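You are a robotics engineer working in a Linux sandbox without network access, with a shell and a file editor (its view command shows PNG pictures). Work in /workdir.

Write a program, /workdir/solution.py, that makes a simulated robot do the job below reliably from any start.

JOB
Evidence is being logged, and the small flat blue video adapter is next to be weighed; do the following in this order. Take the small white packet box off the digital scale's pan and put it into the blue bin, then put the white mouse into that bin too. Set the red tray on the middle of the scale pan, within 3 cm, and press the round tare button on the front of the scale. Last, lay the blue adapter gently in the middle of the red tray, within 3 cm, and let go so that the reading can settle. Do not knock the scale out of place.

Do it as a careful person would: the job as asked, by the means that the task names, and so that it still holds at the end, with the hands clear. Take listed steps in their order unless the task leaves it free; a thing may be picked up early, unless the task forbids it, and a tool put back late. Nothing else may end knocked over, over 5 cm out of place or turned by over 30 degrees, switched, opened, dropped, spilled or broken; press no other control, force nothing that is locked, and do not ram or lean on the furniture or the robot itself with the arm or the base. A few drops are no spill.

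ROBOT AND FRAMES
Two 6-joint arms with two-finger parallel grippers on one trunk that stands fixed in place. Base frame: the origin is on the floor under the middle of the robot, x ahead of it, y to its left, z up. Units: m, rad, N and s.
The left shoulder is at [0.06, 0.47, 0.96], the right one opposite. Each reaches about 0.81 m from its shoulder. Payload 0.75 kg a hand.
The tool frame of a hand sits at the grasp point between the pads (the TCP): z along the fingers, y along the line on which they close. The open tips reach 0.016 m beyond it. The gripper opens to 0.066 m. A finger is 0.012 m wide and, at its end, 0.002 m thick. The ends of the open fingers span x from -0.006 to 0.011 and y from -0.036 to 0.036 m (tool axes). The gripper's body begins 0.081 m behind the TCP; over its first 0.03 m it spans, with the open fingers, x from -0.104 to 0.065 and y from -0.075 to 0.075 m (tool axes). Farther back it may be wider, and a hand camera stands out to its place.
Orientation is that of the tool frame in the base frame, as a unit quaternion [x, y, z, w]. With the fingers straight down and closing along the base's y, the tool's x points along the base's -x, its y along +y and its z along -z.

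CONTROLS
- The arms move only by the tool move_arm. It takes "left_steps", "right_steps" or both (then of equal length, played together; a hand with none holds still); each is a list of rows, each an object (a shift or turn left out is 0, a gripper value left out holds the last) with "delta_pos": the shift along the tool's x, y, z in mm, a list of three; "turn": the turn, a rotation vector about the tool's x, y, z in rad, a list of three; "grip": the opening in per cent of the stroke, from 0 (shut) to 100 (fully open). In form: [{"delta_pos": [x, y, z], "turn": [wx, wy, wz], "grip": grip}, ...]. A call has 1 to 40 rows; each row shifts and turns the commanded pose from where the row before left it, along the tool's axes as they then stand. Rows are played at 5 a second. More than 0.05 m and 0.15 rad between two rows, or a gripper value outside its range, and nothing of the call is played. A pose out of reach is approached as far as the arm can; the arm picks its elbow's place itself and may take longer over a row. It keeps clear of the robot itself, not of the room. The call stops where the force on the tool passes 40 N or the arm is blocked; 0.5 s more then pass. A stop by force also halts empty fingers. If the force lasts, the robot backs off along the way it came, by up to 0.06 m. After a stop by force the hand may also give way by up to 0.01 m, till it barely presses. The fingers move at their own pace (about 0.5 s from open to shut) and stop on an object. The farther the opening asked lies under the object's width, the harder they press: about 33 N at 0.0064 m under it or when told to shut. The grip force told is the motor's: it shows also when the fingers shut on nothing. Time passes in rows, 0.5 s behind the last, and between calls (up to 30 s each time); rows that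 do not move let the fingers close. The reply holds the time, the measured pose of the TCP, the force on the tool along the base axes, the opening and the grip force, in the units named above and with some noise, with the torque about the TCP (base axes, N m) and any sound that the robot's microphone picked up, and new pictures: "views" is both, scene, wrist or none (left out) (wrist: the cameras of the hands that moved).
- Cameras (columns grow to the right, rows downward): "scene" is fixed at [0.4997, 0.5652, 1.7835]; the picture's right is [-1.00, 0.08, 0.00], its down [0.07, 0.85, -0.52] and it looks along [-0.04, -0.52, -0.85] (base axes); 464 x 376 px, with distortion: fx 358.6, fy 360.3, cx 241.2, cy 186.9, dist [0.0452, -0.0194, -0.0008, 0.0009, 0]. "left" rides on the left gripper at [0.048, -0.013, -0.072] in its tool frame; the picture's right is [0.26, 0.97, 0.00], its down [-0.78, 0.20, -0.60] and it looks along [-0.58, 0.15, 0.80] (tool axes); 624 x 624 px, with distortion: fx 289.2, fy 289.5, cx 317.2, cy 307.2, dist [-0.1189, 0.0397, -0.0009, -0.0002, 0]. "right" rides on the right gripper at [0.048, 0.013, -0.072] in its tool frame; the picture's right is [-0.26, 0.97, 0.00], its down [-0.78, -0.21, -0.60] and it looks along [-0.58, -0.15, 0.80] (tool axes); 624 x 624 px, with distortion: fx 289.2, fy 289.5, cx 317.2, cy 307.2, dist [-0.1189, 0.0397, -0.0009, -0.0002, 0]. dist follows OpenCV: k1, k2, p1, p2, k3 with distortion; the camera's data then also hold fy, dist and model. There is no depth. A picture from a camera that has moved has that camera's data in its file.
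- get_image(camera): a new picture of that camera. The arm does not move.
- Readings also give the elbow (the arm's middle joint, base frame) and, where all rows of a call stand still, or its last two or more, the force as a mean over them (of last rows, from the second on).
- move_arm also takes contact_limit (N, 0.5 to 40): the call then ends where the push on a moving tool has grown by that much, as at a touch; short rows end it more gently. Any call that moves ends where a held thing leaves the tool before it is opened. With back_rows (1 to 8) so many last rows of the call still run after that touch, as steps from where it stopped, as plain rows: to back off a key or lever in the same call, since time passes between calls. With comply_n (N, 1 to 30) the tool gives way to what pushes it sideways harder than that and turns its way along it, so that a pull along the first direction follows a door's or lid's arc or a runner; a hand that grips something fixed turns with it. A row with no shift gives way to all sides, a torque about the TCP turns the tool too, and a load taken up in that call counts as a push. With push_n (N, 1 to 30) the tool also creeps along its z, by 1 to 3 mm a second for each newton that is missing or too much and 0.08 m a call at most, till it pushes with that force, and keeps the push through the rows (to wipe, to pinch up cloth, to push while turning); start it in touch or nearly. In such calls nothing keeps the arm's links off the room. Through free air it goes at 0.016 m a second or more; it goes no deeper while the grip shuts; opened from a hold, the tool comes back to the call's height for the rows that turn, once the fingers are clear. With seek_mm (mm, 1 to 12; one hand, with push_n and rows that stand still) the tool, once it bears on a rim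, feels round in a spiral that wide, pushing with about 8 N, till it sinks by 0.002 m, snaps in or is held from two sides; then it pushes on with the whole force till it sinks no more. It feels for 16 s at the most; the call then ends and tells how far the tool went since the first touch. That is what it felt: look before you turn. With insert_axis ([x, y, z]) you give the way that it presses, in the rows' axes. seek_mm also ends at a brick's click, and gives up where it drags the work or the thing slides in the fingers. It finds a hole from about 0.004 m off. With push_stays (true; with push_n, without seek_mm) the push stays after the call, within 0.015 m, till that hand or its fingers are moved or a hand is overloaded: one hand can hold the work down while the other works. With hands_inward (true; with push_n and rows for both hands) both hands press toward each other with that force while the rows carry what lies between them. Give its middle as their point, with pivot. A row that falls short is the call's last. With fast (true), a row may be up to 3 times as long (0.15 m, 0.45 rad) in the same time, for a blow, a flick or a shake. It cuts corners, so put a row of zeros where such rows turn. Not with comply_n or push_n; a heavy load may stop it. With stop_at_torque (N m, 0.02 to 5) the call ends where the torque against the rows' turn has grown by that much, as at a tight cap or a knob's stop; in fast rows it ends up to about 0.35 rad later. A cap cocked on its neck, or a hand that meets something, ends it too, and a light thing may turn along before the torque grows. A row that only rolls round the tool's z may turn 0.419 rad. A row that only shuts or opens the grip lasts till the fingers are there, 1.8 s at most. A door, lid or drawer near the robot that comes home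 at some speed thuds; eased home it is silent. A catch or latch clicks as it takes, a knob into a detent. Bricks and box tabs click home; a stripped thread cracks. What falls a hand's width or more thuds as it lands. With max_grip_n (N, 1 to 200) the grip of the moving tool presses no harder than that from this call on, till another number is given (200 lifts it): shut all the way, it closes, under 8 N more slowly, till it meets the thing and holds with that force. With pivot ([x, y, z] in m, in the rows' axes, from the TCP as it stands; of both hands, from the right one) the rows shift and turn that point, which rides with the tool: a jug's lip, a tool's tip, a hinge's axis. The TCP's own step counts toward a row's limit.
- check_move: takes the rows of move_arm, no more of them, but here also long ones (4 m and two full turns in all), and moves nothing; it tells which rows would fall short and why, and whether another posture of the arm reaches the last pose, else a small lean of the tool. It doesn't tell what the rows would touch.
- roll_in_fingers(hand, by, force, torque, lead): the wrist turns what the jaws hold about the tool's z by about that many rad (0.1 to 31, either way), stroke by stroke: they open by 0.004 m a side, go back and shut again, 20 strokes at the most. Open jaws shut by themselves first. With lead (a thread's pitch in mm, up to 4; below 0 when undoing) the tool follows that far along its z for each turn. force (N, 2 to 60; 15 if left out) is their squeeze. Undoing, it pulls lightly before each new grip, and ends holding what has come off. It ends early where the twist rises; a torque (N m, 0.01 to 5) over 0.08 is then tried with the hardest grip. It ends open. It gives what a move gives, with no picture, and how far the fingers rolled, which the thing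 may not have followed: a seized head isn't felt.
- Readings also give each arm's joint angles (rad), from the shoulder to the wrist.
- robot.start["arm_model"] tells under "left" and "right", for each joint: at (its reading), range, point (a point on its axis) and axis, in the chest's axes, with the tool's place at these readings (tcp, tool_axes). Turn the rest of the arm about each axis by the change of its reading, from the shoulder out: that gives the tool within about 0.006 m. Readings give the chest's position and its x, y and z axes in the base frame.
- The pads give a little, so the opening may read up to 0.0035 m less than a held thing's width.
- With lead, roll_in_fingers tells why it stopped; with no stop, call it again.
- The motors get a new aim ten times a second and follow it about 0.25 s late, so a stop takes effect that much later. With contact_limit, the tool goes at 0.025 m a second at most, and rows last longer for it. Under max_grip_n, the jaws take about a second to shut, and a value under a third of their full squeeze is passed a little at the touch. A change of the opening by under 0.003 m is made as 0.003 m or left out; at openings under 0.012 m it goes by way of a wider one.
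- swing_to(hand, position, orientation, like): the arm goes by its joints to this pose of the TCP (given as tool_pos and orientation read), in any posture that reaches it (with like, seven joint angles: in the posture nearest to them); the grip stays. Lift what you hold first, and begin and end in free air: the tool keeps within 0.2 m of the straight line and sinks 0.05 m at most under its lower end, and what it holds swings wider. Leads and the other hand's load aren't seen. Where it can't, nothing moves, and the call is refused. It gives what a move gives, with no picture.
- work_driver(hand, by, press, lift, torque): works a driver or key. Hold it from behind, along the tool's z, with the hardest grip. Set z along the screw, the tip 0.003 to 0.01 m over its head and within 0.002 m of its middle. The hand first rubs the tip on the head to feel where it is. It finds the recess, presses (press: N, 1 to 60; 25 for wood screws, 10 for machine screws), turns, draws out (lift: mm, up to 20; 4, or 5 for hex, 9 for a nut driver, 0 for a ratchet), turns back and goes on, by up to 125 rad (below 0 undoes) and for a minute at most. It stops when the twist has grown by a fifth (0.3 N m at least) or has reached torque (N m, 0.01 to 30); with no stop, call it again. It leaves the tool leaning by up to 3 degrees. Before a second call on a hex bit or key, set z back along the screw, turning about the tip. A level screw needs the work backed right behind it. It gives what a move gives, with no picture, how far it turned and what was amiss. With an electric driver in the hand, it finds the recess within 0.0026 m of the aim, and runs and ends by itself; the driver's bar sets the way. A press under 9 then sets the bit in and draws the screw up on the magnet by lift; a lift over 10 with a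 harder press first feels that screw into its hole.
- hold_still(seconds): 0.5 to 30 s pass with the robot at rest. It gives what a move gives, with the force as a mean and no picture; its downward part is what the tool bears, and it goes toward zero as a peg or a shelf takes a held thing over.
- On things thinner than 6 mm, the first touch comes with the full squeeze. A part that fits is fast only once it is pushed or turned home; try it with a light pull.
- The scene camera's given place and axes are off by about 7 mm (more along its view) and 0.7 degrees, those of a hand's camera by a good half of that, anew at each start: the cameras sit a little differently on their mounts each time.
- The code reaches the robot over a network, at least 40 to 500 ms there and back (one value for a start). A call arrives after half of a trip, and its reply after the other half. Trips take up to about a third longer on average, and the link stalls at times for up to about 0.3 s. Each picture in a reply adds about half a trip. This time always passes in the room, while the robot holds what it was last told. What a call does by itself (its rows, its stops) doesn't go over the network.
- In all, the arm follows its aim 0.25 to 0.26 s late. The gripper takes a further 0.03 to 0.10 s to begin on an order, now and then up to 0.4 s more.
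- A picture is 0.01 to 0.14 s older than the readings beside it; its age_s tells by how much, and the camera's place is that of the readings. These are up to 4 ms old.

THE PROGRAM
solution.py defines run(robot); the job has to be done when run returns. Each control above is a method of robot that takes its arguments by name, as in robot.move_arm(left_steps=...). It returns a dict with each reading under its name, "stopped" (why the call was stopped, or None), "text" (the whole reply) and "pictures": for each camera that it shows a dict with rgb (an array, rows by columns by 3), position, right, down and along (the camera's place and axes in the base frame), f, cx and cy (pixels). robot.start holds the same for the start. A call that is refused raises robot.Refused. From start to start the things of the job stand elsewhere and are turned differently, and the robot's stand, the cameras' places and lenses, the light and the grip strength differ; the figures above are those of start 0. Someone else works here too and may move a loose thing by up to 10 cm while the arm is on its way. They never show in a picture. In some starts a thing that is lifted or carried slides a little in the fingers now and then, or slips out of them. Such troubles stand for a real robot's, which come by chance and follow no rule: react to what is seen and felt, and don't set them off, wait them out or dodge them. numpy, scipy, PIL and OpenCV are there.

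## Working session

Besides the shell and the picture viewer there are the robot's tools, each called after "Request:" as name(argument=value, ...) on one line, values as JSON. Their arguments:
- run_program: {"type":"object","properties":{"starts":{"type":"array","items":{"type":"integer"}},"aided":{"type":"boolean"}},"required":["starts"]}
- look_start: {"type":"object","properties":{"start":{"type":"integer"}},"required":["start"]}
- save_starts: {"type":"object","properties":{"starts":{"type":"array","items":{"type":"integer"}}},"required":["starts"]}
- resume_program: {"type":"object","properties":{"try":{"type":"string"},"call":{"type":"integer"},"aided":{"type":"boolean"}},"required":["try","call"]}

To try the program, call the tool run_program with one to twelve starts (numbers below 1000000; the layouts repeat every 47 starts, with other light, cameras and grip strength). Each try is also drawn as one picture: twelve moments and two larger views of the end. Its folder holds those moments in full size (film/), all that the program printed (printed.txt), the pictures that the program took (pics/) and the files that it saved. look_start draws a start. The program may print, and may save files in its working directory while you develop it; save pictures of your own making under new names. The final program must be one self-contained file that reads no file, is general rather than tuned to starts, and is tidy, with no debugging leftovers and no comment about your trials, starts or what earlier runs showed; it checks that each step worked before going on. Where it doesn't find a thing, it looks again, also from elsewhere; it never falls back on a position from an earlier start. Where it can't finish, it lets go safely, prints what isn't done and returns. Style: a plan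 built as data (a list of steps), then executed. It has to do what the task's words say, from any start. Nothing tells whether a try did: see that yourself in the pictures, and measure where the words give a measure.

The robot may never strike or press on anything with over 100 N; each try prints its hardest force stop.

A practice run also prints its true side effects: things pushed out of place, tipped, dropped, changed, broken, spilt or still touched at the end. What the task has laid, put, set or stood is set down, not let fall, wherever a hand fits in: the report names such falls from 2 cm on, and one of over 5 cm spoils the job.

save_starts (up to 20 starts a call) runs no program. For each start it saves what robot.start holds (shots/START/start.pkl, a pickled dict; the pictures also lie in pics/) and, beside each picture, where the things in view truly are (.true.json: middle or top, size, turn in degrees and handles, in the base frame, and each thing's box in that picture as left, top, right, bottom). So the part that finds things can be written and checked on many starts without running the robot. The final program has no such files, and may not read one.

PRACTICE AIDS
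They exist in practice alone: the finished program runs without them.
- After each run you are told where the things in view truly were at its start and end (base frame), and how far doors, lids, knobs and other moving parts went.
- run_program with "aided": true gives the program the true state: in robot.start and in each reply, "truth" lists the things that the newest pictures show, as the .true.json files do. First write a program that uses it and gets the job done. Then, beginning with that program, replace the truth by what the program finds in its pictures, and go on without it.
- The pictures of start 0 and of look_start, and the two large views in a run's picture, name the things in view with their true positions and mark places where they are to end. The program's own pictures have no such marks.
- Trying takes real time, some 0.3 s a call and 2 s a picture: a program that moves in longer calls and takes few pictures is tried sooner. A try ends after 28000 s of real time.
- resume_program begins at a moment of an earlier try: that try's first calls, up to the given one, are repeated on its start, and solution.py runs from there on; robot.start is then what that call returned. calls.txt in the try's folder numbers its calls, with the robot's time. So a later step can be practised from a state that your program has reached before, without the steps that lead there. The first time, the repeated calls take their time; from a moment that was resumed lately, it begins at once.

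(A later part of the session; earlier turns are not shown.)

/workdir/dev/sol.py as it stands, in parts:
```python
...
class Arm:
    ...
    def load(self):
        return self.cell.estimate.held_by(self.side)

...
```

```bash
cd /workdir/dev/src; cat g_planning.py h_motion.py
```

```text
# ---------------------------------------------------------------- choosing grasps and places

@dataclass(frozen=True)
class Handling:
    """How a thing may be held and set down."""
    pinches: tuple  # each: the point between the pads, the axis they close on, the play along the thing
    width: float
    tip_depths: tuple  # how far under the thing's top the fingertips may go
    force: float
    lean: float  # the tilt at setting down that begins to matter


HANDLING = {
    "box": Handling((((0, 0, 0.055), 1, 0.02),), 0.05, (0.03, 0.05), 14, 5 * DEGREE),
    "mouse": Handling((((0, -0.003, 0.01), 0, 0.003),), 0.061, (0.035, 0.0355), 25, 10 * DEGREE),
    "tray": Handling(tuple(((0, side * 0.038, 0.015), 1, 0.055) for side in (-1, 1))
                     + tuple(((side * 0.078, 0, 0.015), 0, 0.012) for side in (-1, 1)),
                     0.004, (0.0155, 0.016), 25, 3 * DEGREE),
    "adapter": Handling((((0, 0, 0.008), 0, 0.004),), 0.04, (0.013, 0.0135), 15, 4 * DEGREE),
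}
HOVER, LOWERING = 0.065, 0.1


def approach_opening(name):
    return min(FULL_OPENING, HANDLING[name].width + 0.028)


def release_opening(name):
    return min(FULL_OPENING, HANDLING[name].width + 0.012)


def excess(values, limit, scale):
    return (np.maximum(values - limit, 0) / scale) ** 2


def thing_balls(name):
    points = SHAPES[name].points
    return np.c_[points, 0 * points[:, 0]][::1 + len(points) // 60]


def crowding(places, balls, obstacles, margin, floor=0.0):
    """The cost of balls that ride on the places and come near the obstacles; the floor itself may be touched."""
    points = apply(places, balls[:, :3])
    points[..., 2] = np.maximum(points[..., 2], np.asarray(floor)[..., None] + balls[:, 3] + margin)
    room = points[..., 2] - DESK_TOP
    for name, pose in obstacles.items():
        room = np.minimum(room, SHAPES[name].distance(pose, points, margin + balls[:, 3].max()))
    room = (room - balls[:, 3]).min(-1)
    return excess(-room, -margin, margin / 2) + excess(-room, -0.003, 0.001)


def awkwardness(side, tool):
    """The cost of a posture near the end of the arm's reach or of a joint's range."""
    joints, reach = joints_of(side, tool), overreach(side, tool)
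    return (excess(reach, -0.012, 0.012) + excess(reach, 0, 0.001) + excess(-reach, 0.33, 0.02)
            + excess(np.abs(joints[..., 3]), 1.2, 0.3) + excess(np.abs(joints[..., 4] - 1.25), 0.8, 0.05)
            + excess(np.abs(joints[..., 5]), 2.75, 0.04) + (joints[..., 5] / 4) ** 2)


def backed_off(side, tool, way, distance):
    return within_reach(side, shift(tool, way * distance))


@dataclass
class Transfer:
    """One hand taking a thing to a surface. Its free choices are numbers from -1 to 1."""
    side: str
    name: str
    owner: str
    centred: bool
    hold: np.ndarray = None  # the thing's pose in the tool frame, once it is held
    CHOICES = 13

    def take(self, choices, poses):
        """The grasp, the way back from it and its cost."""
        pinch, flip, tilt, slide, depth, back = choices.T[:6]
        handling, pose = HANDLING[self.name], poses[self.name]
        index = np.minimum((pinch + 1) / 2 * len(handling.pinches), len(handling.pinches) - 1).astype(int)
        point, axis, play = (np.array(column)[index] for column in zip(*handling.pinches))
        closing = (pose[..., :3, :3] @ np.eye(3)[axis][..., None])[..., 0]
        heading = np.arctan2(closing[:, 1], closing[:, 0]) + np.where(flip > 0, 0.5, -0.5) * np.pi
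        tilt = (20 + 50 * tilt) * DEGREE
        rotation = pointing(heading, tilt)
        heights = apply(pose, SHAPES[self.name].corners)[..., 2]
        spot = apply(pose, point[:, None])[:, 0] + (slide * play)[:, None] * about(2, heading)[..., 0]
        spot -= 0.008 * rotation[..., 2]
        spot[:, 2] = (heights.max(-1) - np.interp(depth, (-1, 1), handling.tip_depths)
                      + 0.005 * np.abs(np.sin(tilt)) + TIP * np.cos(tilt))
        tool = frame(spot, rotation)
        way = unit(UP * (1 - back[:, None]) - rotation[..., 2] * (1 + back[:, None]))
        cost = (tilt / 0.7) ** 2 + slide ** 2 + 0.2 * (1 - depth) + 0.2 * (1 - back) + 2.0 * (index > 1)
        cost += excess(np.abs(closing[:, 2]), 0.3, 0.01)
        cost += self.passage(tool, way, (0, 0.03, HOVER), approach_opening(self.name), poses, heights.min(-1))
        return tool, way, cost

    def passage(self, tool, way, distances, opening, poses, floor, hold=None):
        """The cost of the hand, and of what it holds, on the last stretch to a pose."""
        balls = hand_balls(opening)
        fingers, body = balls[:-len(BODY_BALLS)], balls[-len(BODY_BALLS):]
        others = {name: pose for name, pose in poses.items() if name != self.name}
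        cost = awkwardness(self.side, tool) + excess(overreach(self.side, shift(tool, way * 0.04)), 0.002, 0.002)
        worst = 0
        for distance in distances:
            place = backed_off(self.side, tool, way, distance)
            here = crowding(place, body, poses, 0.016) + crowding(place, fingers, others, 0.009, floor)
            if hold is not None:
                here += crowding(place @ hold, thing_balls(self.name), others, 0.012, floor)
            worst = np.maximum(worst, here)
        return cost + worst

    def put(self, choices, poses, hold):
        """The thing's pose at letting go, the way back from there and the cost; poses gets its pose at rest."""
        x, y, yaw, pitch, roll, drop, back = choices.T[6:]
        handling, shape = HANDLING[self.name], SHAPES[self.name]
        height, half = SURFACES[self.owner]
        surface = poses[self.owner] @ frame(height * UP)
        offset = np.c_[x, y] * (0.016 if self.centred else half)
        spot = apply(surface, np.c_[offset, 0 * x][:, None])[:, 0]
        level = about(2, yaw * 1.1 * np.pi) @ rest_of(poses[self.name])
        lean, drop = 3 * handling.lean * np.c_[pitch, roll, 0 * x], 0.012 * np.maximum(drop, 0)
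        pose = resting(self.name, turn(lean) @ level, spot + drop[:, None] * UP)
        poses[self.name] = resting(self.name, level, spot)
        tool = pose @ inv(hold)
        way = unit(UP * (1 - back[:, None]) - tool[:, :3, 2] * (1 + back[:, None]))
        spare = (half - np.abs(apply(inv(surface) @ pose, shape.corners)[..., :2]).max(1)).min(1)
        tips = apply(tool, hand_balls(release_opening(self.name))[:, :3])[..., 2].min(1) - 0.0025 - spot[:, 2]
        cost = (length(lean) / handling.lean) ** 2 + (drop / 0.005) ** 2 + excess(-tips, 0, 0.001) + 0.1 * (1 + back)
        cost += excess(-spare, -0.012, 0.005) + self.centred * (length(offset) / 0.006) ** 2
        cost += self.passage(tool, way, (0, 0.03, 0.06, LOWERING), release_opening(self.name), poses, spot[:, 2], hold)
        return pose, way, cost


def rest_of(pose):
    """The rotation that rests a thing on the side that is lowest now."""
    upward = pose.reshape(-1, 4, 4)[0, 2, :3]
    axis = np.eye(3)[np.abs(upward).argmax()] * np.sign(upward[np.abs(upward).argmax()])
    return about(0, np.pi) if axis[2] < 0 else turn(np.cross(axis, UP) * np.pi / 2)


def levelled(pose):
    """The rotation that a thing comes to when it is let go on a surface."""
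    rest = rest_of(pose)
    yaw = pose[:3, :3] @ rest.T
    return about(2, np.arctan2(yaw[1, 0] - yaw[0, 1], yaw[0, 0] + yaw[1, 1])) @ rest


@dataclass
class Course:
    """What was chosen for a transfer: the grasp, the thing's pose at letting go, and the ways back from both."""
    side: str
    owner: str
    cost: float
    grasp: np.ndarray
    grasp_way: np.ndarray
    target: np.ndarray
    target_way: np.ndarray
    relayed: bool = False


def play_through(transfers, choices, poses):
    """The cost of each row of choices for transfers done one after the other, and the courses of the first."""
    poses, total, first = dict(poses), 0, None
    for transfer, own in zip(transfers, np.split(choices, len(transfers), axis=1)):
        grasp, grasp_way, cost, hold = np.zeros((len(own), 4, 4)), np.zeros((len(own), 3)), 0, transfer.hold
        if hold is None:
            grasp, grasp_way, cost = transfer.take(own, poses)
            hold = inv(grasp) @ poses[transfer.name]
        if transfer.name != transfers[0].name:
            cost = np.minimum(cost, 30)
        target, target_way, put_cost = transfer.put(own, poses, hold)
        total = total + cost + put_cost
        first = first or (grasp, grasp_way, target, target_way)
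    return total, first


def best_course(transfers, poses):
    """The first of the transfers, as a random search over the choices of all of them finds it best."""
    size = Transfer.CHOICES
    choices = RANDOM.uniform(-1, 1, (2000, size * len(transfers)))
    choices *= np.tile([1, 1, 1, 1, 1, 1, 0.6, 0.6, 1, 0.4, 0.4, 0.5, 1], len(transfers))
    costs = play_through(transfers, choices, poses)[0]
    rounds = 16 * len(transfers) + 6
    for count, step in zip(np.geomspace(80, 3, rounds).astype(int), np.geomspace(0.5, 0.04, rounds)):
        order = np.argsort(costs)[:count]
        choices, costs = choices[order], costs[order]
        shape = (count, 400 // count, choices.shape[1])
        change = RANDOM.normal(size=shape) * step * RANDOM.lognormal(0, 0.8, shape[:2] + (1,))
        tries = np.clip(choices[:, None] + change * (RANDOM.random(shape) < 3.5 / shape[2]), -1, 1)
        tried = play_through(transfers, tries.reshape(-1, shape[2]), poses)[0].reshape(shape[:2])
        better = tried.min(1) < costs
        choices[better], costs[better] = tries[np.arange(count), tried.argmin(1)][better], tried.min(1)[better]
    first = play_through(transfers, choices[[costs.argmin()]], poses)[1]
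    return Course(transfers[0].side, transfers[0].owner, costs.min(), *(part[0] for part in first))


# ---------------------------------------------------------------- moving the arms

class Setback(Exception):
    """Something did not go as planned; the step looks afresh and tries again."""


FAST, CAREFUL, SLOW = 0.03, 0.012, 0.004  # m a row


def joint_lag(joints, drag):
    """How far the joints trail their command: they sag, and friction drags against their last movement."""
    reach = UPPER_ARM * np.sin(joints[1]) + FOREARM * np.sin(joints[1] + joints[2])
    friction = np.array([2.4, 6.6 + 28 * reach, 8, 2.5, 4, 2.6])
    return (drag * friction - (0, 57 * reach - 5, 4.5, 0, 0, 0)) / 1000


def line(start, end, pace, spin=0):
    """Poses from start to end that turn about the vertical and lean by the least; spin adds whole turns."""
    x, y, z, w = Rotation.from_matrix(end[:3, :3] @ start[:3, :3].T).as_quat(canonical=True)
    yaw = 2 * np.arctan2(z, w) + 2 * np.pi * spin
    lean = rotvec(end[:3, :3] @ (about(2, yaw) @ start[:3, :3]).T)
    way = end[:3, 3] - start[:3, 3]
    count = int(max(length(way), (abs(yaw) + length(lean)) * 0.25) / pace) + 1
    share = np.linspace(0, 1, count + 1)[1:]
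    leans = turn(share[:, None] * (about(2, yaw * (share - 1)) @ lean))
    return frame(start[:3, 3] + share[:, None] * way, leans @ about(2, yaw * share) @ start[:3, :3])


def route(side, start, end, balls, obstacles, pace):
    """The lowest path of up, across and down that keeps the balls on the tool clear of the obstacles."""
    paths = []
    for height, inward, spin in itertools.product(np.arange(0.88, 1.22, 0.025), (0, 0.08), (0, -1, 1)):
        corners = [start, *(within_reach(side, shift(pose, max(0, height - pose[2, 3]) * UP)) for pose in (start, end)), end]
        if inward:
            corners[1:3] = [shift(pose, (-inward, 0, 0)) for pose in corners[1:3]]
        legs = [line(a, b, pace, spin * (index == 1)) for index, (a, b) in enumerate(zip(corners, corners[1:]))
                if not near(a, b, 1e-4, 1e-3)]
        path = within_reach(side, np.concatenate([start[None], *legs]))
        joints = joints_of(side, path)
        if np.abs(np.diff(joints, axis=0)).max(initial=0) > 1:
            continue
        cost = crowding(path, balls, obstacles, 0.03) + 20 * excess(np.abs(joints[:, 4] - 1.27), 0.85, 0.05)
        cost += excess(np.abs(joints[:, 5]), 2.95, 0.02)
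        paths.append((cost.max() + 0.05 * cost.sum() + 0.03 * len(path), path))
    if not paths:
        raise Setback("no way for the arm")
    return min(paths, key=lambda entry: entry[0])[1]


class Arm:
    """Drives one arm so that its hand truly goes where it is asked to, in spite of its soft joints."""

    def __init__(self, side, cell):
        self.side, self.cell = side, cell
        self.bias, self.drag = np.zeros(6), np.zeros(6)
        joints = joints_of(side, self.reading(cell.robot.start))
        self.command = tool_of(side, joints + joint_lag(joints, self.drag))

    def reading(self, reply):
        rotation = Rotation.from_quat(reply[f"{self.side}_orientation"]).as_matrix()
        return frame(reply[f"{self.side}_tool_pos"], rotation)

    @property
    def joints(self):
        return self.cell.estimate.joints[self.side]

    @property
    def tool(self):
        return self.cell.estimate.tool(self.side)

    @property
    def opening(self):
        return self.cell.estimate.openings[self.side]

    @property
    def load(self):
        return self.cell.estimate.held_by(self.side)

    @property
    def hold(self):
        """The load's pose in the tool frame."""
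        return inv(self.tool) @ self.cell.estimate.pose(self.load)

    @property
    def stretch(self):
        """From 0 for a bent arm to 1 for a straight one, which is less exact and reads friction as a large force."""
        return np.clip((1.1 - self.joints[2]) / 0.5, 0, 1)

    def balls(self, opening):
        """Balls that fill the hand and its load, in the tool frame."""
        if not self.load:
            return hand_balls(opening)
        balls = thing_balls(self.load)
        return np.vstack([hand_balls(self.opening), np.c_[apply(self.hold, balls[:, :3]), balls[:, 3]]])

    def lead(self, joints):
        """The command that brings the joints to these angles."""
        ahead = joints + self.bias + joint_lag(joints, self.drag)
        ahead[2] = max(ahead[2], 0.12)
        return tool_of(self.side, ahead)

    def play(self, commands, opening=None, **options):
        """Send the commands as rows; the fingers move on the way, or after it if it is a single step."""
        poses = [self.command]
        for command in commands:
            poses += list(line(poses[-1], command, 0.036))
        poses.append(poses[-1])
        rows = [{"delta_pos": (1000 * step[:3, 3]).tolist(), "turn": rotvec(step[:3, :3]).tolist()}
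                for step in inv(poses[:-1]) @ poses[1:]]
        rows[-1] = {}
        if opening is not None:
            rows[-1 if len(commands) == 1 else 0]["grip"] = 100 * opening / FULL_OPENING
        for first in range(0, len(rows), 40):
            reply = self.cell.robot.move_arm(**{f"{self.side}_steps": rows[first:first + 40]}, **options)
            self.cell.read(reply)
            self.command = poses[min(first + 40, len(rows))]
            if reply["stopped"]:
                self.command, self.bias, self.drag = self.reading(reply), np.zeros(6), np.zeros(6)
                break
        return reply

    def follow(self, path, opening=None, touching=False):
        """Go through the poses. A stop of the stretched arm comes of its friction, so it goes on from there."""
        for _ in range(4):
            commands, last = [], self.joints
            for joints in self.cell.estimate.joints_for(self.side, path):
                self.drag, last = np.clip(self.drag + (joints - last) / 0.003, -1, 1), joints
                commands.append(self.lead(joints))
            reply = self.play(commands, opening)
            if self.load and self.opening < max(HANDLING[self.load].width - 0.012, 0.0004):
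                self.cell.dropped(self.load)
            if not reply["stopped"]:
                if not touching:
                    self.bias += np.clip(last - self.joints, -0.012, 0.012)
                return reply
            if self.stretch < 0.5:
                break
            path = path[length(gap(path, self.tool) * spreads(1, 10)).argmin():]
        raise Setback(f"the {self.side} arm was stopped")

    def go(self, goal, pace=CAREFUL, tolerance=0.002):
        """Go straight to a pose, and correct what is left of the way."""
        self.follow(within_reach(self.side, line(self.tool, goal, pace), 0.006))
        self.settle(goal, tolerance)

    def settle(self, goal, tolerance):
        tolerance += 0.003 * self.stretch
        for _ in range(3):
            if near(self.tool, goal, tolerance, 10 * tolerance):
                break
            self.follow(goal[None])

    def travel(self, goal, opening=None, tolerance=0.006):
        """Go to a pose over or around whatever is in the way; an empty hand opens as asked."""
        pace, opening = (0.7 * FAST, None) if self.load else (FAST, opening)
        balls = self.balls(max(self.opening, opening or 0))
        self.follow(route(self.side, self.tool, goal, balls, self.cell.standing(), pace), opening)
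        self.settle(goal, tolerance)

    def grip(self, opening, **options):
        """Cease to push, and move the fingers."""
        self.drag *= 0.3
        self.play([self.lead(self.joints)], opening, **options)

    def withdraw(self, way, distance):
        """Draw the hand back the way it came."""
        start = self.tool
        self.follow(within_reach(self.side, np.concatenate([
            line(start, shift(start, 0.03 * way), 2 * SLOW),
            line(shift(start, 0.03 * way), backed_off(self.side, start, way, max(distance, 0.035)), CAREFUL)]), 0.006))
```

```bash
cd /workdir/dev/src; cat i_cell.py j_steps.py; cat ../debug.py; cat ../lg.sh
```

```text
# ---------------------------------------------------------------- looking

RESTING = spreads((0.012, 0.012, 0.0005), (0.4, 0.4, 10))
IN_HAND = spreads((0.004, 0.001, 0.004), (2, 5, 2))
PARKED = {"left": frame((0.3, 0.48, 1.12), pointing(-15 * DEGREE, 20 * DEGREE)),
          "right": frame((0.31, -0.38, 1.12), pointing(25 * DEGREE, 20 * DEGREE))}


class Cell:
    """The robot at its desk: its arms, and what its cameras have told so far."""

    def __init__(self, robot):
        self.robot, self.estimate = robot, Estimate()
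        self.arms = {side: Arm(side, self) for side in SHOULDERS}
        self.last_places, self.courses, self.tared = {}, {}, False
        self.read(robot.start)
        for side, arm in self.arms.items():
            camera = Picture(side, robot.start["pictures"][side]).pose
            self.estimate.mounts[side] = inv(arm.reading(robot.start)) @ camera
        self.study(Picture("scene", robot.start["pictures"]["scene"]), ["scale", "box"])

    def read(self, reply):
        for side, arm in self.arms.items():
            self.estimate.read_arm(side, arm.reading(reply))
            self.estimate.openings[side] = reply[f"{side}_gripper_width"]

    def standing(self):
        """The poses of the known things that no hand holds."""
        return {name: self.estimate.pose(name) for name, holder in self.estimate.holders.items() if not holder}

    def lose(self, name):
        self.last_places[name] = middle(name, self.estimate.pose(name))
        self.estimate.lose(name)

    def take(self, name, side, course):
        """Note that a hand holds the thing; what lies in it has to be found anew, and a tray to be tared anew."""
        pose, shape = self.estimate.pose(name), SHAPES[name]
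        contents = [other for other, place in self.standing().items() if other != name
                    and (np.abs(middle(other, inv(pose) @ place) - shape.middle) < (shape.high - shape.low) / 2).all()]
        for other in contents:
            self.lose(other)
        self.tared &= name != "tray" or bool(contents)
        self.courses[name] = course
        self.estimate.put(name, pose, IN_HAND, side)

    def dropped(self, name):
        self.lose(name)
        raise Setback(f"the {name} slipped out of the fingers")

    def look(self, camera, wanted=()):
        """Bring the estimate up to date by a new picture; tell of each thing in view whether it was borne out."""
        picture = Picture(camera, self.robot.get_image(camera=camera)["pictures"][camera])
        if camera != "scene":
            self.estimate.read_arm(camera, picture.pose @ inv(self.estimate.mounts[camera]))
        return self.study(picture, wanted)

    def confirm(self, name, cameras, enough=2):
        """Make sure with the cameras that the thing is where it is taken to be."""
        verdicts = []
        for camera in cameras:
            verdicts.append(self.look(camera, [name]).get(name))
            if verdicts.count(True) >= enough:
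                break
        if False in verdicts and True not in verdicts:
            self.lose(name)
            raise Setback(f"the {name} is not where it was")

    def study(self, picture, wanted):
        estimate = self.estimate
        for name, holder in estimate.holders.items():
            if holder:
                estimate.drift(name, 1.0, IN_HAND / 2)
            else:
                play = 0.0003 if name == "scale" else 0.003 if name in wanted else 0.001
                estimate.drift(name, (1, 1, 0, 0, 0, 1), spreads((play, play, 0.0005), (0.3, 0.3, 600 * play)))
        names = list(estimate.anchors)
        if picture.camera != "scene" and not estimate.held_by(picture.camera):
            names += [0, 1]
        view = self.register(picture, names)
        doubted = [name for name in names if view.support.get(name, 1) < SUPPORTED]
        shares = view.seen_share
        if doubted:
            names = [name for name in names if name not in doubted]
            view = self.register(picture, names)
        moved = {}
        for name in SHAPES:
            known, in_view = name in estimate.anchors, shares.get(name, 0) > 0.3
            if estimate.holders.get(name) or not (in_view if known else name in wanted):
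                continue
            if name not in doubted and (name not in wanted or (known and name == "scale")):
                continue
            pose, score = self.search_for(view, name)
            held_score = view.support.get(name, 0) * shares.get(name, 0) ** 0.2
            if pose is not None and (not known or name in doubted or (
                    score > held_score + 0.03 and near(pose, view.estimate.pose(name), 0.04, 4))):
                moved[name] = pose
                view.estimate.put(name, pose, RESTING)
        if moved:
            for name, pose in moved.items():
                estimate.put(name, pose, RESTING)
            names = list(dict.fromkeys(names + list(moved)))
            start = view.estimate.errors
            view = View(picture, estimate).fit(names, start)
        self.estimate = view.estimate
        return {name: view.support.get(name, 0) >= SUPPORTED for name in SHAPES
                if name in moved or shares.get(name, 0) > 0.2}

    def register(self, picture, names):
        view = View(picture, self.estimate)
        fits = [View(picture, self.estimate).fit(names, start) for start in [None, *view.guesses(names)]]
        return max(fits, key=lambda fit: fit.merit - fit.strain / 4)

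    def search_for(self, view, name):
        if name in view.estimate.anchors:
            pose = view.estimate.pose(name)
            return search(view, name, middle(name, pose), 0.13, [rest_of(pose)])
        if name in self.last_places:
            return search(view, name, self.last_places[name], 0.22, RESTS.get(name, [np.eye(3)]))
        if name == "box" and "scale" in view.estimate.anchors:
            return search(view, name, view.estimate.pose("scale")[:3, 3] + PAN_TOP * UP, 0.2, [np.eye(3)])
        return search(view, name, np.zeros(3), 9, [np.eye(3)])

    def use(self, side):
        """The arm, once the other one is out of its way."""
        self.park(other_side(side))
        return self.arms[side]

    def parked(self, side):
        return near(self.arms[side].tool, PARKED[side], 0.04, 0.3)

    def park(self, side):
        if not self.parked(side):
            self.arms[side].travel(PARKED[side], FULL_OPENING, 0.02)

    def unknown(self, *names):
        return [name for name in names if name not in self.estimate.anchors]

    def look_at(self, point, name, distance=0.16, swing=0.0):
        """Bring a hand's camera to bear on a point, and tell whether it shows the thing."""
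        side = min(SHOULDERS, key=lambda side: length(point - SHOULDERS[side]))
        way = point - SHOULDERS[side]
        heading = np.arctan2(way[1], way[0]) + swing
        views = np.array([frame(point - back * pointing(heading, tilt + 0.2)[:, 2], pointing(heading, tilt))
                          for back in distance + np.arange(0, 0.2, 0.03) for tilt in np.arange(0, 0.8, 0.1)])
        views = within_reach(side, views, -0.015)
        askew = length(np.cross(unit(point - views[:, :3, 3]), views[:, :3, :3] @ (-0.2, 0, 1)))
        costs = (crowding(views, self.arms[side].balls(FULL_OPENING), self.standing(), 0.04) + awkwardness(side, views)
                 + (askew / 0.1) ** 2 + length(views[:, :3, 3] - point) / 0.05 + views[:, 2, 2] * 3
                 + excess(-views[:, 2, 3], -0.99, 0.01))
        self.use(side).travel(views[costs.argmin()], FULL_OPENING, 0.02)
        return self.look(side, [name]).get(name)

    def find(self, name):
        """Look for a thing with one camera after another, from more and more places."""
        if name in self.estimate.anchors:
            return
        if name in self.last_places:
            spot = self.last_places[name]
            spot[2] = self.estimate.ground(name, spot[None])[0]
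            if any(self.look_at(spot + 0.03 * UP, name, 0.2, swing) for swing in (0.0, 0.6, -0.6)):
                return
            if name in ("box", "mouse") and DESK_TOP < spot[2] < DESK_TOP + BIN_HEIGHT:
                self.estimate.put(name, resting(name, np.eye(3), spot), RESTING)  # in the bin, and it did not come out
                return
            del self.last_places[name]
        for y, x in itertools.product((0.4, -0.2, 0.1, -0.5), (0.42, 0.6)):
            if self.look("scene", [name]).get(name):
                if self.look_at(middle(name, self.estimate.pose(name)), name):
                    return
                self.estimate.lose(name)
            if self.look_at(np.array([x, y, DESK_TOP]), name, 0.28):
                return
        raise Setback(f"the {name} is nowhere to be seen")


# ---------------------------------------------------------------- the steps

def follows(old, new):
    """The motion on the level that takes one pose of a thing to another."""
    return nudge(old, gap(old, new) * (1, 1, 0, 0, 0, 1)) @ inv(old)


def set_down(cell, arm, goal, way):
    """Lower the load till it stands, let go and draw back."""
    name = arm.load
    arm.follow(within_reach(arm.side, line(arm.tool, shift(goal, -0.006 * UP), SLOW / 2), 0.006), touching=True)
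    pose = cell.estimate.pose(name)
    arm.grip(release_opening(name))
    spot = middle(name, pose)
    spot[2] = cell.estimate.ground(name, spot[None])[0]
    cell.estimate.put(name, resting(name, levelled(pose), spot), RESTING / 2)
    arm.withdraw(way, LOWERING)


class Survey:
    """Find the scale from above, then everything else with the hands' cameras."""
    name = None

    def __str__(self):
        return "find the things"

    def holds(self, cell):
        return all(name in cell.last_places for name in cell.unknown(*SHAPES))

    def carry_out(self, cell):
        for side in SHOULDERS:
            cell.park(side)
        cell.look("scene", cell.unknown("scale", "box"))
        cell.look("right", cell.unknown("scale", "bin", "tray", "mouse"))
        cell.look("left", cell.unknown("scale", "adapter"))
        for name in SHAPES:
            cell.find(name)


@dataclass
class Move:
    """Set a thing on the surface of another: anywhere on it, or on its middle."""
    name: str
    owner: str
    centred: bool = False
    room_for: str = None  # a thing that is to be put beside it next

    def __str__(self):
        return f"put the {self.name} {'on' if self.owner == 'scale' else 'into'} the {self.owner}"

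    def holds(self, cell):
        poses = cell.standing()
        if self.name not in poses or self.owner not in poses:
            return False
        height, half = SURFACES[self.owner]
        local = inv(poses[self.owner]) @ poses[self.name]
        offset = middle(self.name, local)[:2]
        lowest = apply(local, SHAPES[self.name].corners)[:, 2].min()
        return abs(lowest - height) < 0.005 and (length(offset) < 0.02 if self.centred else (np.abs(offset) < half).all())

    def plan(self, cell, side, relayed, hold=None):
        """The best course for one hand: straight to the goal, or to the pan, where the other hand takes over."""
        transfers = [Transfer(side, self.name, self.owner, self.centred, hold)]
        if relayed:
            transfers = [Transfer(side, self.name, "scale", False, hold),
                         Transfer(other_side(side), self.name, self.owner, self.centred)]
        elif self.room_for and hold is not None:
            transfers.append(Transfer(side, self.room_for, self.owner, False))
        poses = {**cell.standing(), self.name: cell.estimate.pose(self.name)}
        course = best_course([transfer for transfer in transfers if transfer.name in poses], poses)
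        course.cost, course.relayed = course.cost + 8 * relayed, relayed
        return course

    def choose(self, cell):
        def within(distance, side, name):
            return length((cell.estimate.pose(name)[:3, 3] - SHOULDERS[side])[:2]) < distance

        sides = [side for side in SHOULDERS if within(0.76, side, self.name)]
        courses = [self.plan(cell, side, False) for side in sides if within(0.85, side, self.owner)]
        if all(course.cost > 12 for course in courses):
            courses += [self.plan(cell, side, True) for side in sides if within(0.85, other_side(side), self.owner)]
        if all(course.cost > 400 for course in courses):
            raise Setback(f"no hand gets at the {self.name}")
        return min(courses, key=lambda course: course.cost)

    def pick(self, cell, course):
        """Close in on the thing, aiming anew by each picture, then grip it and lift it."""
        name, arm, handling = self.name, cell.use(course.side), HANDLING[self.name]
        planned = cell.estimate.pose(name)

        def aim(distance):
            pose = cell.estimate.pose(name)
            if not near(pose, planned, 0.025, 15 * DEGREE):
                raise Setback(f"the {name} is not where it was")
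            grasp = shift(follows(planned, pose) @ course.grasp, distance * course.grasp_way)
            return within_reach(arm.side, grasp, 0.006 * (distance < HOVER))

        arm.travel(aim(HOVER), approach_opening(name))
        cell.confirm(name, [arm.side])
        arm.go(aim(HOVER), tolerance=0.005)
        arm.go(aim(0.035), tolerance=0.004)
        cell.confirm(name, [arm.side])
        arm.go(aim(0.028), tolerance=0.002)
        arm.go(aim(0.0), SLOW, tolerance=0.0025)
        arm.grip(0.0, max_grip_n=handling.force)
        if not max(handling.width - 0.007, 0.0004) < arm.opening < handling.width + 0.005:
            arm.grip(approach_opening(name))
            arm.withdraw(course.grasp_way, HOVER)
            raise Setback(f"the fingers missed the {name}")
        cell.take(name, arm.side, course)
        arm.withdraw(course.grasp_way, 0.035)
        cell.look(arm.side)

    def place(self, cell, arm):
        """Carry the thing over its place, aim anew by what the cameras show, and set it down."""
        def aim(distance):
            tool = follows(planned, cell.estimate.pose(course.owner)) @ course.target @ inv(arm.hold)
            return within_reach(arm.side, shift(tool, distance * course.target_way), 0.006 * (distance < 0.05))

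        hold, course = arm.hold, self.plan(cell, arm.side, cell.courses[self.name].relayed, arm.hold)
        planned = cell.estimate.pose(course.owner)
        arm.travel(aim(LOWERING))
        cell.confirm(course.owner, ["scene", arm.side])
        if not near(planned, cell.estimate.pose(course.owner), 0.015, 8 * DEGREE):
            raise Setback(f"the {course.owner} is not where it was")
        if not near(hold, arm.hold, 0.015, 12 * DEGREE):
            raise Setback(f"the {self.name} has slid in the fingers")
        arm.go(aim(0.06), tolerance=0.006)
        arm.go(aim(0.02), tolerance=0.004)
        cell.look(arm.side)
        arm.go(aim(0.012), tolerance=0.003)
        set_down(cell, arm, aim(0.0), course.target_way)
        cell.confirm(self.name, [arm.side, "scene"], enough=1)

    def carry_out(self, cell):
        cell.find(self.owner)
        cell.find(self.name)
        if not cell.estimate.holders[self.name]:
            if self.holds(cell):
                return
            self.pick(cell, self.choose(cell))
        self.place(cell, cell.arms[cell.estimate.holders[self.name]])


class Tare:
    """Press the tare button with the shut fingertips, ever harder, till it clicks."""
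    name = None

    def __str__(self):
        return "press the tare button"

    def holds(self, cell):
        return cell.tared

    def carry_out(self, cell):
        def aim(distance):
            return cell.estimate.pose("scale") @ BUTTON @ frame((distance + TIP) * UP, DOWN)

        cell.find("scale")
        arm = cell.use(min(SHOULDERS, key=lambda side: length(aim(0)[:3, 3] - SHOULDERS[side])))
        arm.travel(aim(0.06), FULL_OPENING)
        cell.confirm("scale", [arm.side])
        arm.go(aim(0.025), tolerance=0.004)
        cell.look(arm.side)
        arm.grip(0.0, max_grip_n=20)
        arm.go(aim(0.008), SLOW)
        depth = 0.001
        for _ in range(7):
            heard = "click" in arm.follow(line(aim(depth), aim(depth - 0.004), SLOW / 2), touching=True)["text"]
            depth -= 0.004
            if heard:
                cell.tared = True
                arm.follow(aim(depth - 0.002)[None], touching=True)
                break
        arm.withdraw(-aim(0)[:3, 2], 0.06)
        if not cell.tared:
            raise Setback("the button did not click")


class StandBack:
    """Take the hands away and look at everything once more."""
    name = None

    def __str__(self):
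        return "take the hands away"

    def holds(self, cell):
        return all(map(cell.parked, SHOULDERS))

    def carry_out(self, cell):
        for side in SHOULDERS:
            cell.park(side)
        cell.look("scene")


PLAN = [
    Survey(),
    Move("box", "bin", room_for="mouse"),
    Move("mouse", "bin"),
    Move("tray", "scale", centred=True),
    Tare(),
    Move("adapter", "tray", centred=True),
    StandBack(),
]
TRIES = 10


def open_steps(cell):
    """The steps that do not hold, in their order, but first the one whose thing is in a hand."""
    steps = [step for step in PLAN if not step.holds(cell)]
    return sorted(steps, key=lambda step: not cell.estimate.holders.get(step.name))


def let_go(cell):
    """Put back what the hands still hold, and take them away."""
    for side, arm in cell.arms.items():
        if arm.load:
            course = cell.courses[arm.load]
            arm.travel(backed_off(side, course.grasp, course.grasp_way, HOVER))
            set_down(cell, arm, course.grasp, course.grasp_way)
        cell.park(side)


def run(robot):
    cell, tries = Cell(robot), Counter()
    while (steps := open_steps(cell)) and tries[str(steps[0])] < TRIES:
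        tries[str(steps[0])] += 1
        try:
            steps[0].carry_out(cell)
        except (Setback, robot.Refused) as setback:
            print(f"{steps[0]}: {setback}")
    if steps:
        print("not done:", "; ".join(map(str, steps)))
        for _ in range(3):
            with contextlib.suppress(Setback, robot.Refused):
                let_go(cell)


# ======== development only
import pickle as _pk, time as _time, traceback as _tb
_LOG = open("dbg.txt", "w")
_CALLS = []
np.set_printoptions(precision=3, suppress=True, linewidth=220)
_NAMES={'parcel scale':'scale','parts bin':'bin','reject tray':'tray','screen wipes box':'box','mouse':'mouse','video adapter':'adapter'}
_T = {}
def _d(*a): print(*a, file=_LOG, flush=True)
def _truth(things):
    for t in things or []:
        n=_NAMES.get(t['name'])
        if n is None or (n=='mouse' and abs(t['centre'][0]-0.52)<0.06 and t['yaw']==-95 and t['centre'][1]<-0.35): continue
        _T[n]=t
class _Spy:
    def __init__(s, r): s.r=r; s.start=r.start; s.Refused=r.Refused; s.n=0; s.t=0; _truth(r.start.get('truth')); _CALLS.append(('start',{},r.start))
    def __getattr__(s, k):
        f=getattr(s.r,k)
        def g(**kw):
            rep=f(**kw); s.n+=1; _truth(rep.get('truth')); _CALLS.append((k,kw,rep)); s.t=rep.get('t',s.t)
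            extra=[l for l in rep['text'].split('\n') if not l.startswith(('t:','left','right','chest','truth','stops so far')) and k!='get_image']
            if rep.get('stopped') or extra: _d('   #%d'%s.n,'STOP' if rep.get('stopped') else 'text',str(extra)[:170])
            return rep
        return g
def _draw(view):
    im=np.ascontiguousarray(view.picture.rgb[...,::-1]);B=view.bodies()
    for n,e in view.edges(list(B)).items():
        e.search(4);tot=e.pull(B[n][1],1.5)[1]
        for u,f,o in zip(e.pixels,tot,e.outline): cv2.circle(im,tuple(np.round(u).astype(int)),1,((0,255,0) if o else (255,255,0)) if f>0.2 else (255,0,255),-1)
    return im
def _wrap(cls,name,fn):
    old=getattr(cls,name)
    setattr(cls,name,lambda self,*a,**k: fn(old,self,*a,**k))
def _study(old,self,picture,wanted):
    t=_time.process_time();res=old(self,picture,wanted);est=self.estimate;v=View(picture,est);B=v.bodies();out=''
    for n,e in v.edges(list(B)).items():
        e.search(4);sup=np.minimum(e.pull(B[n][1],1.5)[1][e.outline]/0.4,1).mean()
        out+=' | %s%s %.2f/%.1f'%(str(n)[:3],{True:'',False:'!',None:'?'}[res.get(n)],sup,e.seen_share)
        if n in _T:
            t_=_T[n];p=est.pose(n);c=middle(n,p) if n!='scale' else p[:3,3]+(-0.02,0,0.21)
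            per=180 if n in('box','tray') else 360
            y=(np.degrees(np.arctan2(p[1,0],p[0,0]))-t_['yaw']-90*(n=='scale')+per/2)%per-per/2
            out+=' (%.0f %.0f %.0f y%.0f'%(*((c-t_['centre'])*1000),y)+(' t%.0f/%.0f)'%(np.degrees(np.arccos(min(1,p[2,2]))),t_['tilt']) if est.holders[n] or t_['tilt'] else ')')
    _d('#%d look %s %s %.1fs'%(self.robot.n,picture.camera,list(wanted),_time.process_time()-t)+out)
    cv2.imwrite('v%03d.jpg'%self.robot.n,_draw(v),[1,85])
    return res
_wrap(Cell,'study',_study)
def _follow(old,self,path,opening=None,touching=False,**k):
    rep=old(self,path,opening,touching,**k);g=gap(path[-1],self.tool)
    _d('   #%d t%.0f %s n%d to %s err %s %s F%s w%.1f%s'%(self.cell.robot.n,self.cell.robot.t,self.side[0],len(path),path[-1][:3,3],np.round(g[:3]*1000,1),np.round(np.degrees(length(g[3:])),1),rep[self.side+'_ft_force'],self.opening*1000,' touch' if touching else ''))
    return rep
_wrap(Arm,'follow',_follow)
def _grip(old,self,o,**k):
    old(self,o,**k);_d('   #%d grip %.0f -> %.1f force %s'%(self.cell.robot.n,o*1000,self.opening*1000,_CALLS[-1][2][self.side+'_grasp_force']))
_wrap(Arm,'grip',_grip)
_bc=best_course
def best_course(transfers,poses):
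    t=_time.process_time();c=_bc(transfers,poses)
    _d('plan',[(x.side[0],x.name,x.owner) for x in transfers],'cost %.1f'%c.cost,'tilt %.0f'%np.degrees(np.arccos(-c.grasp[2,2])),'target',c.target[:3,3],'lean %.0f'%np.degrees(np.arccos(min(1,c.target[2,2]))),'%.1fs'%(_time.process_time()-t))
    return c
_init=Setback.__init__
def _sb(self,*a): _d('SETBACK',*a); _init(self,*a)
Setback.__init__=_sb
_run=run
def run(robot):
    try: _run(_Spy(robot))
    except Exception: _d(_tb.format_exc()); print(_tb.format_exc()[-600:])
    finally:
        for c in _CALLS:
            for p in c[2].get('pictures',{}).values(): p['rgb']=cv2.imencode('.png',p['rgb'],[16,1])[1]
        _pk.dump(_CALLS,open('calls.pkl','wb'))
#!/bin/bash
# compact log: lg.sh run from to
awk -v a=$2 -v b=$3 '{ if (match($0,/#[0-9]+/)) n=substr($0,RSTART+1,RLENGTH-1)+0; if (n>=a && n<=b) print }' /workdir/runs/$1/dbg.txt | sed -E 's/ \| [01]\? [0-9./]+//g; s/ \| [01] [0-9./]+//g; s/ \| [a-z]+\? [0-9./]+( \([^)]*\))?//g; s/  +/ /g; s/\(the readings are.*//; s/, ([-0-9])/,\1/g' | cut -c1-${4:-210}
```

```bash
cd /workdir; ls runs/010_start7; cat runs/010_start7/printed.txt | head -40; bash dev/lg.sh 010_start7 0 110 230 | grep -v '^ #' | head -90
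```

```text
calls.pkl
calls.txt
dbg.txt
film
film.png
pics
printed.txt
solution.py
v000.jpg
v003.jpg
v004.jpg
v005.jpg
v007.jpg
v010.jpg
v015.jpg
v017.jpg
v018.jpg
v020.jpg
v021.jpg
v023.jpg
v024.jpg
v027.jpg
v032.jpg
v034.jpg
v037.jpg
v042.jpg
v045.jpg
v046.jpg
v048.jpg
v049.jpg
v052.jpg
v057.jpg
v059.jpg
v062.jpg
v067.jpg
v069.jpg
v070.jpg
v073.jpg
v078.jpg
v085.jpg
v087.jpg
v089.jpg
v091.jpg
v092.jpg
v095.jpg
v097.jpg
v098.jpg
v100.jpg
v102.jpg
v104.jpg
v107.jpg
v109.jpg
v111.jpg
v113.jpg
v114.jpg
v116.jpg
put the box into the bin: the bin is not where it was
put the box into the bin: the bin is not where it was
put the mouse into the bin: the bin is not where it was
put the mouse into the bin: the mouse is not where it was
put the mouse into the bin: the mouse is not where it was
put the mouse into the bin: the mouse is not where it was
put the mouse into the bin: no hand gets at the mouse
put the mouse into the bin: no hand gets at the mouse
put the mouse into the bin: no hand gets at the mouse
put the mouse into the bin: no hand gets at the mouse
put the mouse into the bin: no hand gets at the mouse
not done: put the mouse into the bin; press the tare button; put the adapter into the tray; take the hands away
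#0 look scene ['scale', 'box'] 2.5s | sca 0.97/1.0 (-6 -3 -0 y-1) | box 0.99/1.0 (-7 -2 -0 y-1)
#3 look scene [] 0.3s | sca 0.97/1.0 (-6 -5 -0 y-1) | box 1.00/1.0 (-7 -5 -0 y-1)
#4 look right ['bin', 'tray', 'mouse'] 9.4s | bin 0.97/0.8 (3 12 -0 y2) | tra 1.00/1.0 (9 6 1 y2) | mou 0.98/1.0 (5 4 1 y2)
#5 look left ['adapter'] 1.5s | sca 0.94/0.2 (-0 -9 0 y-0) | ada 0.92/1.0 (-15 -3 -0 y171)
plan [('l', 'box', 'bin')] cost 17.0 tilt 68 target [ 0.511 -0.147 0.856] lean 2 2.0s
plan [('r', 'box', 'bin')] cost 3.3 tilt 60 target [ 0.609 -0.184 0.845] lean 1 1.9s
#7 look right ['box'] 2.2s | sca 0.97/0.3 (7 -3 -0 y0) | box 1.00/0.7 (7 -3 -0 y-0) | bin 0.95/0.4 (8 -2 0 y-0)
#10 look right ['box'] 2.4s | sca 0.90/0.4 (6 -2 -0 y0) | box 1.00/0.8 (7 -2 0 y-0) | bin 0.99/0.3 (8 -2 0 y-0)
#15 look right [] 0.4s | sca 0.97/0.2 (7 -2 -0 y0) | box 1.00/0.7 (8 -3 -0 y0 t1/1) | bin 0.97/0.2 (8 -2 0 y-0)
plan [('r', 'box', 'bin'), ('r', 'mouse', 'bin')] cost 5.8 tilt 90 target [ 0.625 -0.194 0.848] lean 4 5.2s
#17 look scene ['bin'] 0.9s | sca 0.97/1.0 (6 -2 -0 y0) | box 0.97/0.4 (4 -3 1 y-0 t4/5) | bin 0.83/0.6 (-9 -4 0 y-175) | tra 0.94/0.7 (5 -1 0 y-0) | mou 0.97/1.0 (4 -2 1 y-0) | ada 0.87/1.0 (-7 1 0 y171)
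#18 look right ['bin'] 0.4s | sca 0.94/0.3 (7 -2 0 y0) | box 1.00/0.7 (5 -4 0 y-1 t5/5)
SETBACK the bin is not where it was
plan [('r', 'box', 'bin'), ('r', 'mouse', 'bin')] cost 6.4 tilt 90 target [ 0.593 -0.163 0.847] lean 4 6.0s
#20 look scene ['bin'] 1.0s | sca 0.98/1.0 (7 -2 -0 y0) | box 0.96/0.5 (5 -2 1 y0 t5/5) | bin 0.80/0.4 (4 -19 -0 y-79) | tra 0.84/0.3 (8 -2 1 y-0) | mou 0.96/1.0 (6 -3 1 y-0) | ada 0.86/1.0 (-6 1 -0 y172)
#21 look right ['bin'] 0.5s | box 1.00/0.7 (6 -2 2 y1 t5/6)
SETBACK the bin is not where it was
plan [('r', 'box', 'bin'), ('r', 'mouse', 'bin')] cost 7.5 tilt 90 target [ 0.522 -0.17 0.845] lean 1 5.4s
#23 look scene ['bin'] 0.9s | sca 0.99/1.0 (7 -2 -0 y0) | box 1.00/0.9 (6 -1 1 y-1 t2/2) | bin 0.81/0.4 (3 -21 0 y-79) | tra 0.91/0.3 (8 -1 1 y-0) | mou 0.98/1.0 (6 -4 1 y-1) | ada 0.87/1.0 (-6 0 -0 y172)
#24 look right ['bin'] 1.0s | sca 0.92/0.3 (7 -1 0 y0) | box 0.99/0.7 (4 -3 -1 y-0 t2/2)
#27 look right [] 0.8s | box 1.00/0.7 (4 -3 -2 y-1 t1/1) | bin! 0.38/0.2 (3 -20 -0 y-79)
#32 look right ['box'] 1.7s | sca 0.79/0.6 (6 0 -0 y-0) | box 1.00/0.3 (5 -3 -0 y0) | bin! 0.30/0.3 (1 -20 -0 y-79)
plan [('r', 'mouse', 'bin')] cost 7.9 tilt 22 target [ 0.6 -0.226 0.855] lean 7 2.2s
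#34 look right ['mouse'] 7.2s | tra 0.90/0.4 (5 0 1 y0) | mou 0.97/1.0 (4 -1 1 y0)
#37 look right ['mouse'] 10.6s | tra 0.97/0.2 (6 -0 0 y0) | mou 0.96/1.0 (3 -1 1 y0)
#42 look right [] 0.7s | tra 1.00/0.2 (5 -0 0 y0) | mou 0.63/1.0 (4 -0 3 y0 t1/0)
plan [('r', 'mouse', 'bin')] cost 2.6 tilt 90 target [ 0.603 -0.227 0.848] lean 6 1.5s
#45 look scene ['bin'] 0.8s | sca 0.98/1.0 (6 0 -0 y-0) | box 0.99/0.6 (6 -3 -0 y1) | bin 0.73/0.6 (6 -1 -0 y-2) | tra 0.99/0.7 (6 -1 1 y0) | mou 0.85/0.4 (3 -5 0 y0 t6/7) | ada 0.87/1.0 (-6 2 -0 y173)
#46 look right ['bin'] 0.5s | box 1.00/0.4 (5 -2 0 y0) | tra 0.99/0.5 (4 -2 1 y-0) | mou 0.78/1.0 (4 -1 4 y1 t5/7)
SETBACK the bin is not where it was
plan [('r', 'mouse', 'bin')] cost 18.8 tilt 90 target [ 0.621 -0.203 0.865] lean 16 1.5s
#48 look scene ['bin'] 0.9s | sca 0.97/1.0 (6 0 -0 y-0) | box 0.99/0.6 (5 -3 0 y0) | bin 0.69/0.6 (6 -2 -0 y-1) | tra 0.99/0.7 (4 -2 1 y-0) | mou 0.95/0.6 (3 -2 5 y0 t16/13) | ada 0.88/1.0 (-6 2 -0 y173)
#49 look right ['bin'] 0.5s | box 0.94/0.6 (5 -3 0 y0) | tra 0.97/0.2 (4 -2 1 y-0) | mou 0.83/1.0 (4 -1 3 y1 t16/13)
#52 look right [] 0.7s | box 0.98/0.4 (5 -3 0 y0) | mou 0.93/1.0 (5 -5 5 y-1 t17/21)
#57 look right ['mouse'] 5.1s | box 0.96/0.8 (5 -3 0 y1) | bin 1.00/0.3 (5 -3 -0 y-0) | tra 0.93/0.3 (4 -1 1 y-0) | mou 0.95/1.0 (4 -4 1 y-0)
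plan [('r', 'tray', 'scale')] cost 3.7 tilt 45 target [0.515 0.11 0.945] lean 0 2.1s
#59 look right ['tray'] 2.9s | sca 0.98/0.3 (5 0 -0 y-0) | box 0.91/0.3 (4 -2 0 y1) | bin 0.72/0.4 (-67 5 0 y178) | tra 0.99/0.7 (4 1 0 y0)
#62 look right ['tray'] 3.2s | sca 0.97/0.4 (5 0 -0 y-0) | box 0.89/0.3 (4 -2 -0 y0) | bin 0.87/0.3 (-68 2 0 y179) | tra 0.92/0.6 (4 -0 0 y0)
#67 look right [] 0.3s | tra 0.74/0.3 (3 -2 0 y2 t2/1)
plan [('r', 'tray', 'scale')] cost 0.0 tilt 90 target [0.515 0.11 0.945] lean 0 2.3s
#69 look scene ['scale'] 1.2s | sca 0.97/0.9 (5 0 -0 y-0) | box 0.99/0.4 (5 -2 -0 y0) | bin! 0.45/0.2 (-68 2 0 y179) | tra 1.00/0.9 (5 -0 -1 y0 t1/1) | ada 0.87/1.0 (-6 2 -0 y174)
#70 look right ['scale'] 0.5s | tra 0.74/0.3 (6 -1 -2 y1 t0/1)
#73 look right [] 0.4s | tra 0.74/0.3 (5 -1 -1 y1 t0/1)
#78 look right ['tray'] 3.3s | sca 0.91/0.3 (5 0 -0 y-0) | tra 0.99/0.4 (5 -0 0 y0)
plan [('r', 'mouse', 'bin')] cost 104.6 tilt 53 target [ 0.448 -0.189 0.859] lean 18 2.8s
plan [('r', 'mouse', 'scale'), ('l', 'mouse', 'bin')] cost 181.6 tilt 51 target [0.536 0.042 0.965] lean 20 8.5s
#85 look right ['mouse'] 2.4s | sca 0.88/0.6 (6 0 0 y0) | bin! 0.08/0.2 (-74 2 0 y179) | tra 0.78/0.3 (5 -0 0 y0) | mou! 0.19/0.6 (-4 -4 1 y-0)
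SETBACK the mouse is not where it was
#87 look right ['mouse'] 6.1s | box 1.00/1.0 (-0 -0 0 y1) | bin 0.64/0.4 (-70 -4 0 y180)
#89 look right ['mouse'] 8.1s | sca 0.96/0.2 (5 1 -0 y-0) | box 0.99/0.8 (3 -2 0 y0) | bin 0.92/0.7 (4 -1 -0 y-0)
#91 look right ['mouse'] 5.4s | box 0.99/1.0 (4 -1 0 y1) | bin 1.00/0.6 (5 -1 -0 y-0)
#92 look scene ['mouse'] 3.5s | sca 0.97/1.0 (6 1 -0 y-0) | box 1.00/0.6 (4 -1 0 y1) | bin 0.76/0.7 (6 -1 -0 y-0) | tra 1.00/1.0 (6 2 0 y0) | ada 0.90/1.0 (-6 3 -0 y174) | mou 0.76/0.9 (-165 205 102 y93)
#95 look left ['mouse'] 4.7s | sca 1.00/0.3 (5 1 -0 y-0) | box 1.00/0.7 (5 -0 0 y1) | bin 1.00/0.5 (6 -0 -0 y-0) | tra 0.99/0.9 (4 2 0 y0) | mou! 0.08/1.0 (-166 205 102 y93)
#97 look left ['mouse'] 11.4s | sca 1.00/0.2 (5 1 0 y-0) | ada 0.82/1.0 (-8 2 -0 y175)
#98 look scene ['mouse'] 3.8s | sca 0.98/0.9 (5 1 0 y-0) | box 1.00/0.6 (5 -1 0 y1) | bin 0.78/0.7 (5 -0 -0 y-0) | tra 1.00/1.0 (5 2 0 y0) | ada 0.87/1.0 (-7 2 -0 y175) | mou 0.70/0.8 (-47 202 102 y-101)
#100 look left ['mouse'] 6.4s | sca 0.97/0.3 (5 1 -0 y-0) | box 0.99/0.4 (5 -0 0 y1) | bin 0.85/0.5 (5 0 -0 y0) | tra 1.00/0.6 (4 2 1 y0) | mou! 0.10/0.8 (-47 202 102 y-101)
#102 look left ['mouse'] 6.5s | ada 0.75/1.0 (-8 2 -0 y177) | mou 0.66/1.0 (15 912 -3 y-124)
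plan [('l', 'mouse', 'bin')] cost 227.4 tilt 47 target [ 0.476 -0.11 0.872] lean 42 3.3s
plan [('l', 'mouse', 'scale'), ('r', 'mouse', 'bin')] cost 39.9 tilt 27 target [0.442 0.015 0.946] lean 2 10.6s
#104 look left ['mouse'] 3.8s | mou 0.67/0.7 (49 817 -3 y-43)
SETBACK the mouse is not where it was
plan [('l', 'mouse', 'bin')] cost 197.5 tilt 47 target [ 0.477 -0.109 0.867] lean 41 2.8s
plan [('l', 'mouse', 'scale'), ('r', 'mouse', 'bin')] cost 36.1 tilt 24 target [0.452 0.103 0.962] lean 16 9.2s
#107 look left ['mouse'] 6.7s | mou! 0.62/0.5 (146 828 -3 y-90)
SETBACK the mouse is not where it was
#109 look left ['mouse'] 2.8s | mou! 0.58/1.0 (112 781 -3 y-56)
```

```bash
cd /workdir; cat > dev/moved.py <<'E'
import pickle,sys,numpy as np,glob
for r in sys.argv[1:]:
    try: C=pickle.load(open(r+'/calls.pkl','rb'))
    except Exception as e: continue
    last={}
    for i,(k,kw,rep) in enumerate(C):
        for t in rep.get('truth') or []:
            key=t['name']+('G' if t['name']=='mouse' and t['yaw']==-95 and t['centre'][1]<-0.35 else '')
            c=np.array(t['centre'])
            if key in last:
                j,c0,y0=last[key]
                d=np.linalg.norm(c-c0)
                if d>0.012 and abs(c[2]-c0[2])<0.002:
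                    dist=min(np.linalg.norm(np.array(rep.get(s+'_tool_pos',[9,9,9]))-c0) for s in('left','right'))
                    print(r,'#%d->#%d'%(j,i),key,c0,c,'d=%.3f'%d,'yaw',y0,t['yaw'],'hand %.2f'%dist)
            last[key]=(i,c,t['yaw'])
E
python3 dev/moved.py runs/*; cat runs/010_start7/calls.txt | head -5; ls runs/010_start7/film | head -20
```

```text
1 5.0 s move_arm
2 7.7 s move_arm
3 8.0 s get_image
4 8.8 s get_image
5 18.6 s get_image
00_0s.png
01_29s.png
02_58s.png
03_90s.png
04_101s.png
05_156s.png
06_183s.png
07_232s.png
08_282s.png
09_344s.png
10_409s.png
11_475s.pngTraceback (most recent call last):
  File "/workdir/dev/moved.py", line 9, in <module>
    c=np.array(t['centre'])
               ~^^^^^^^^^^
KeyError: 'centre'
```

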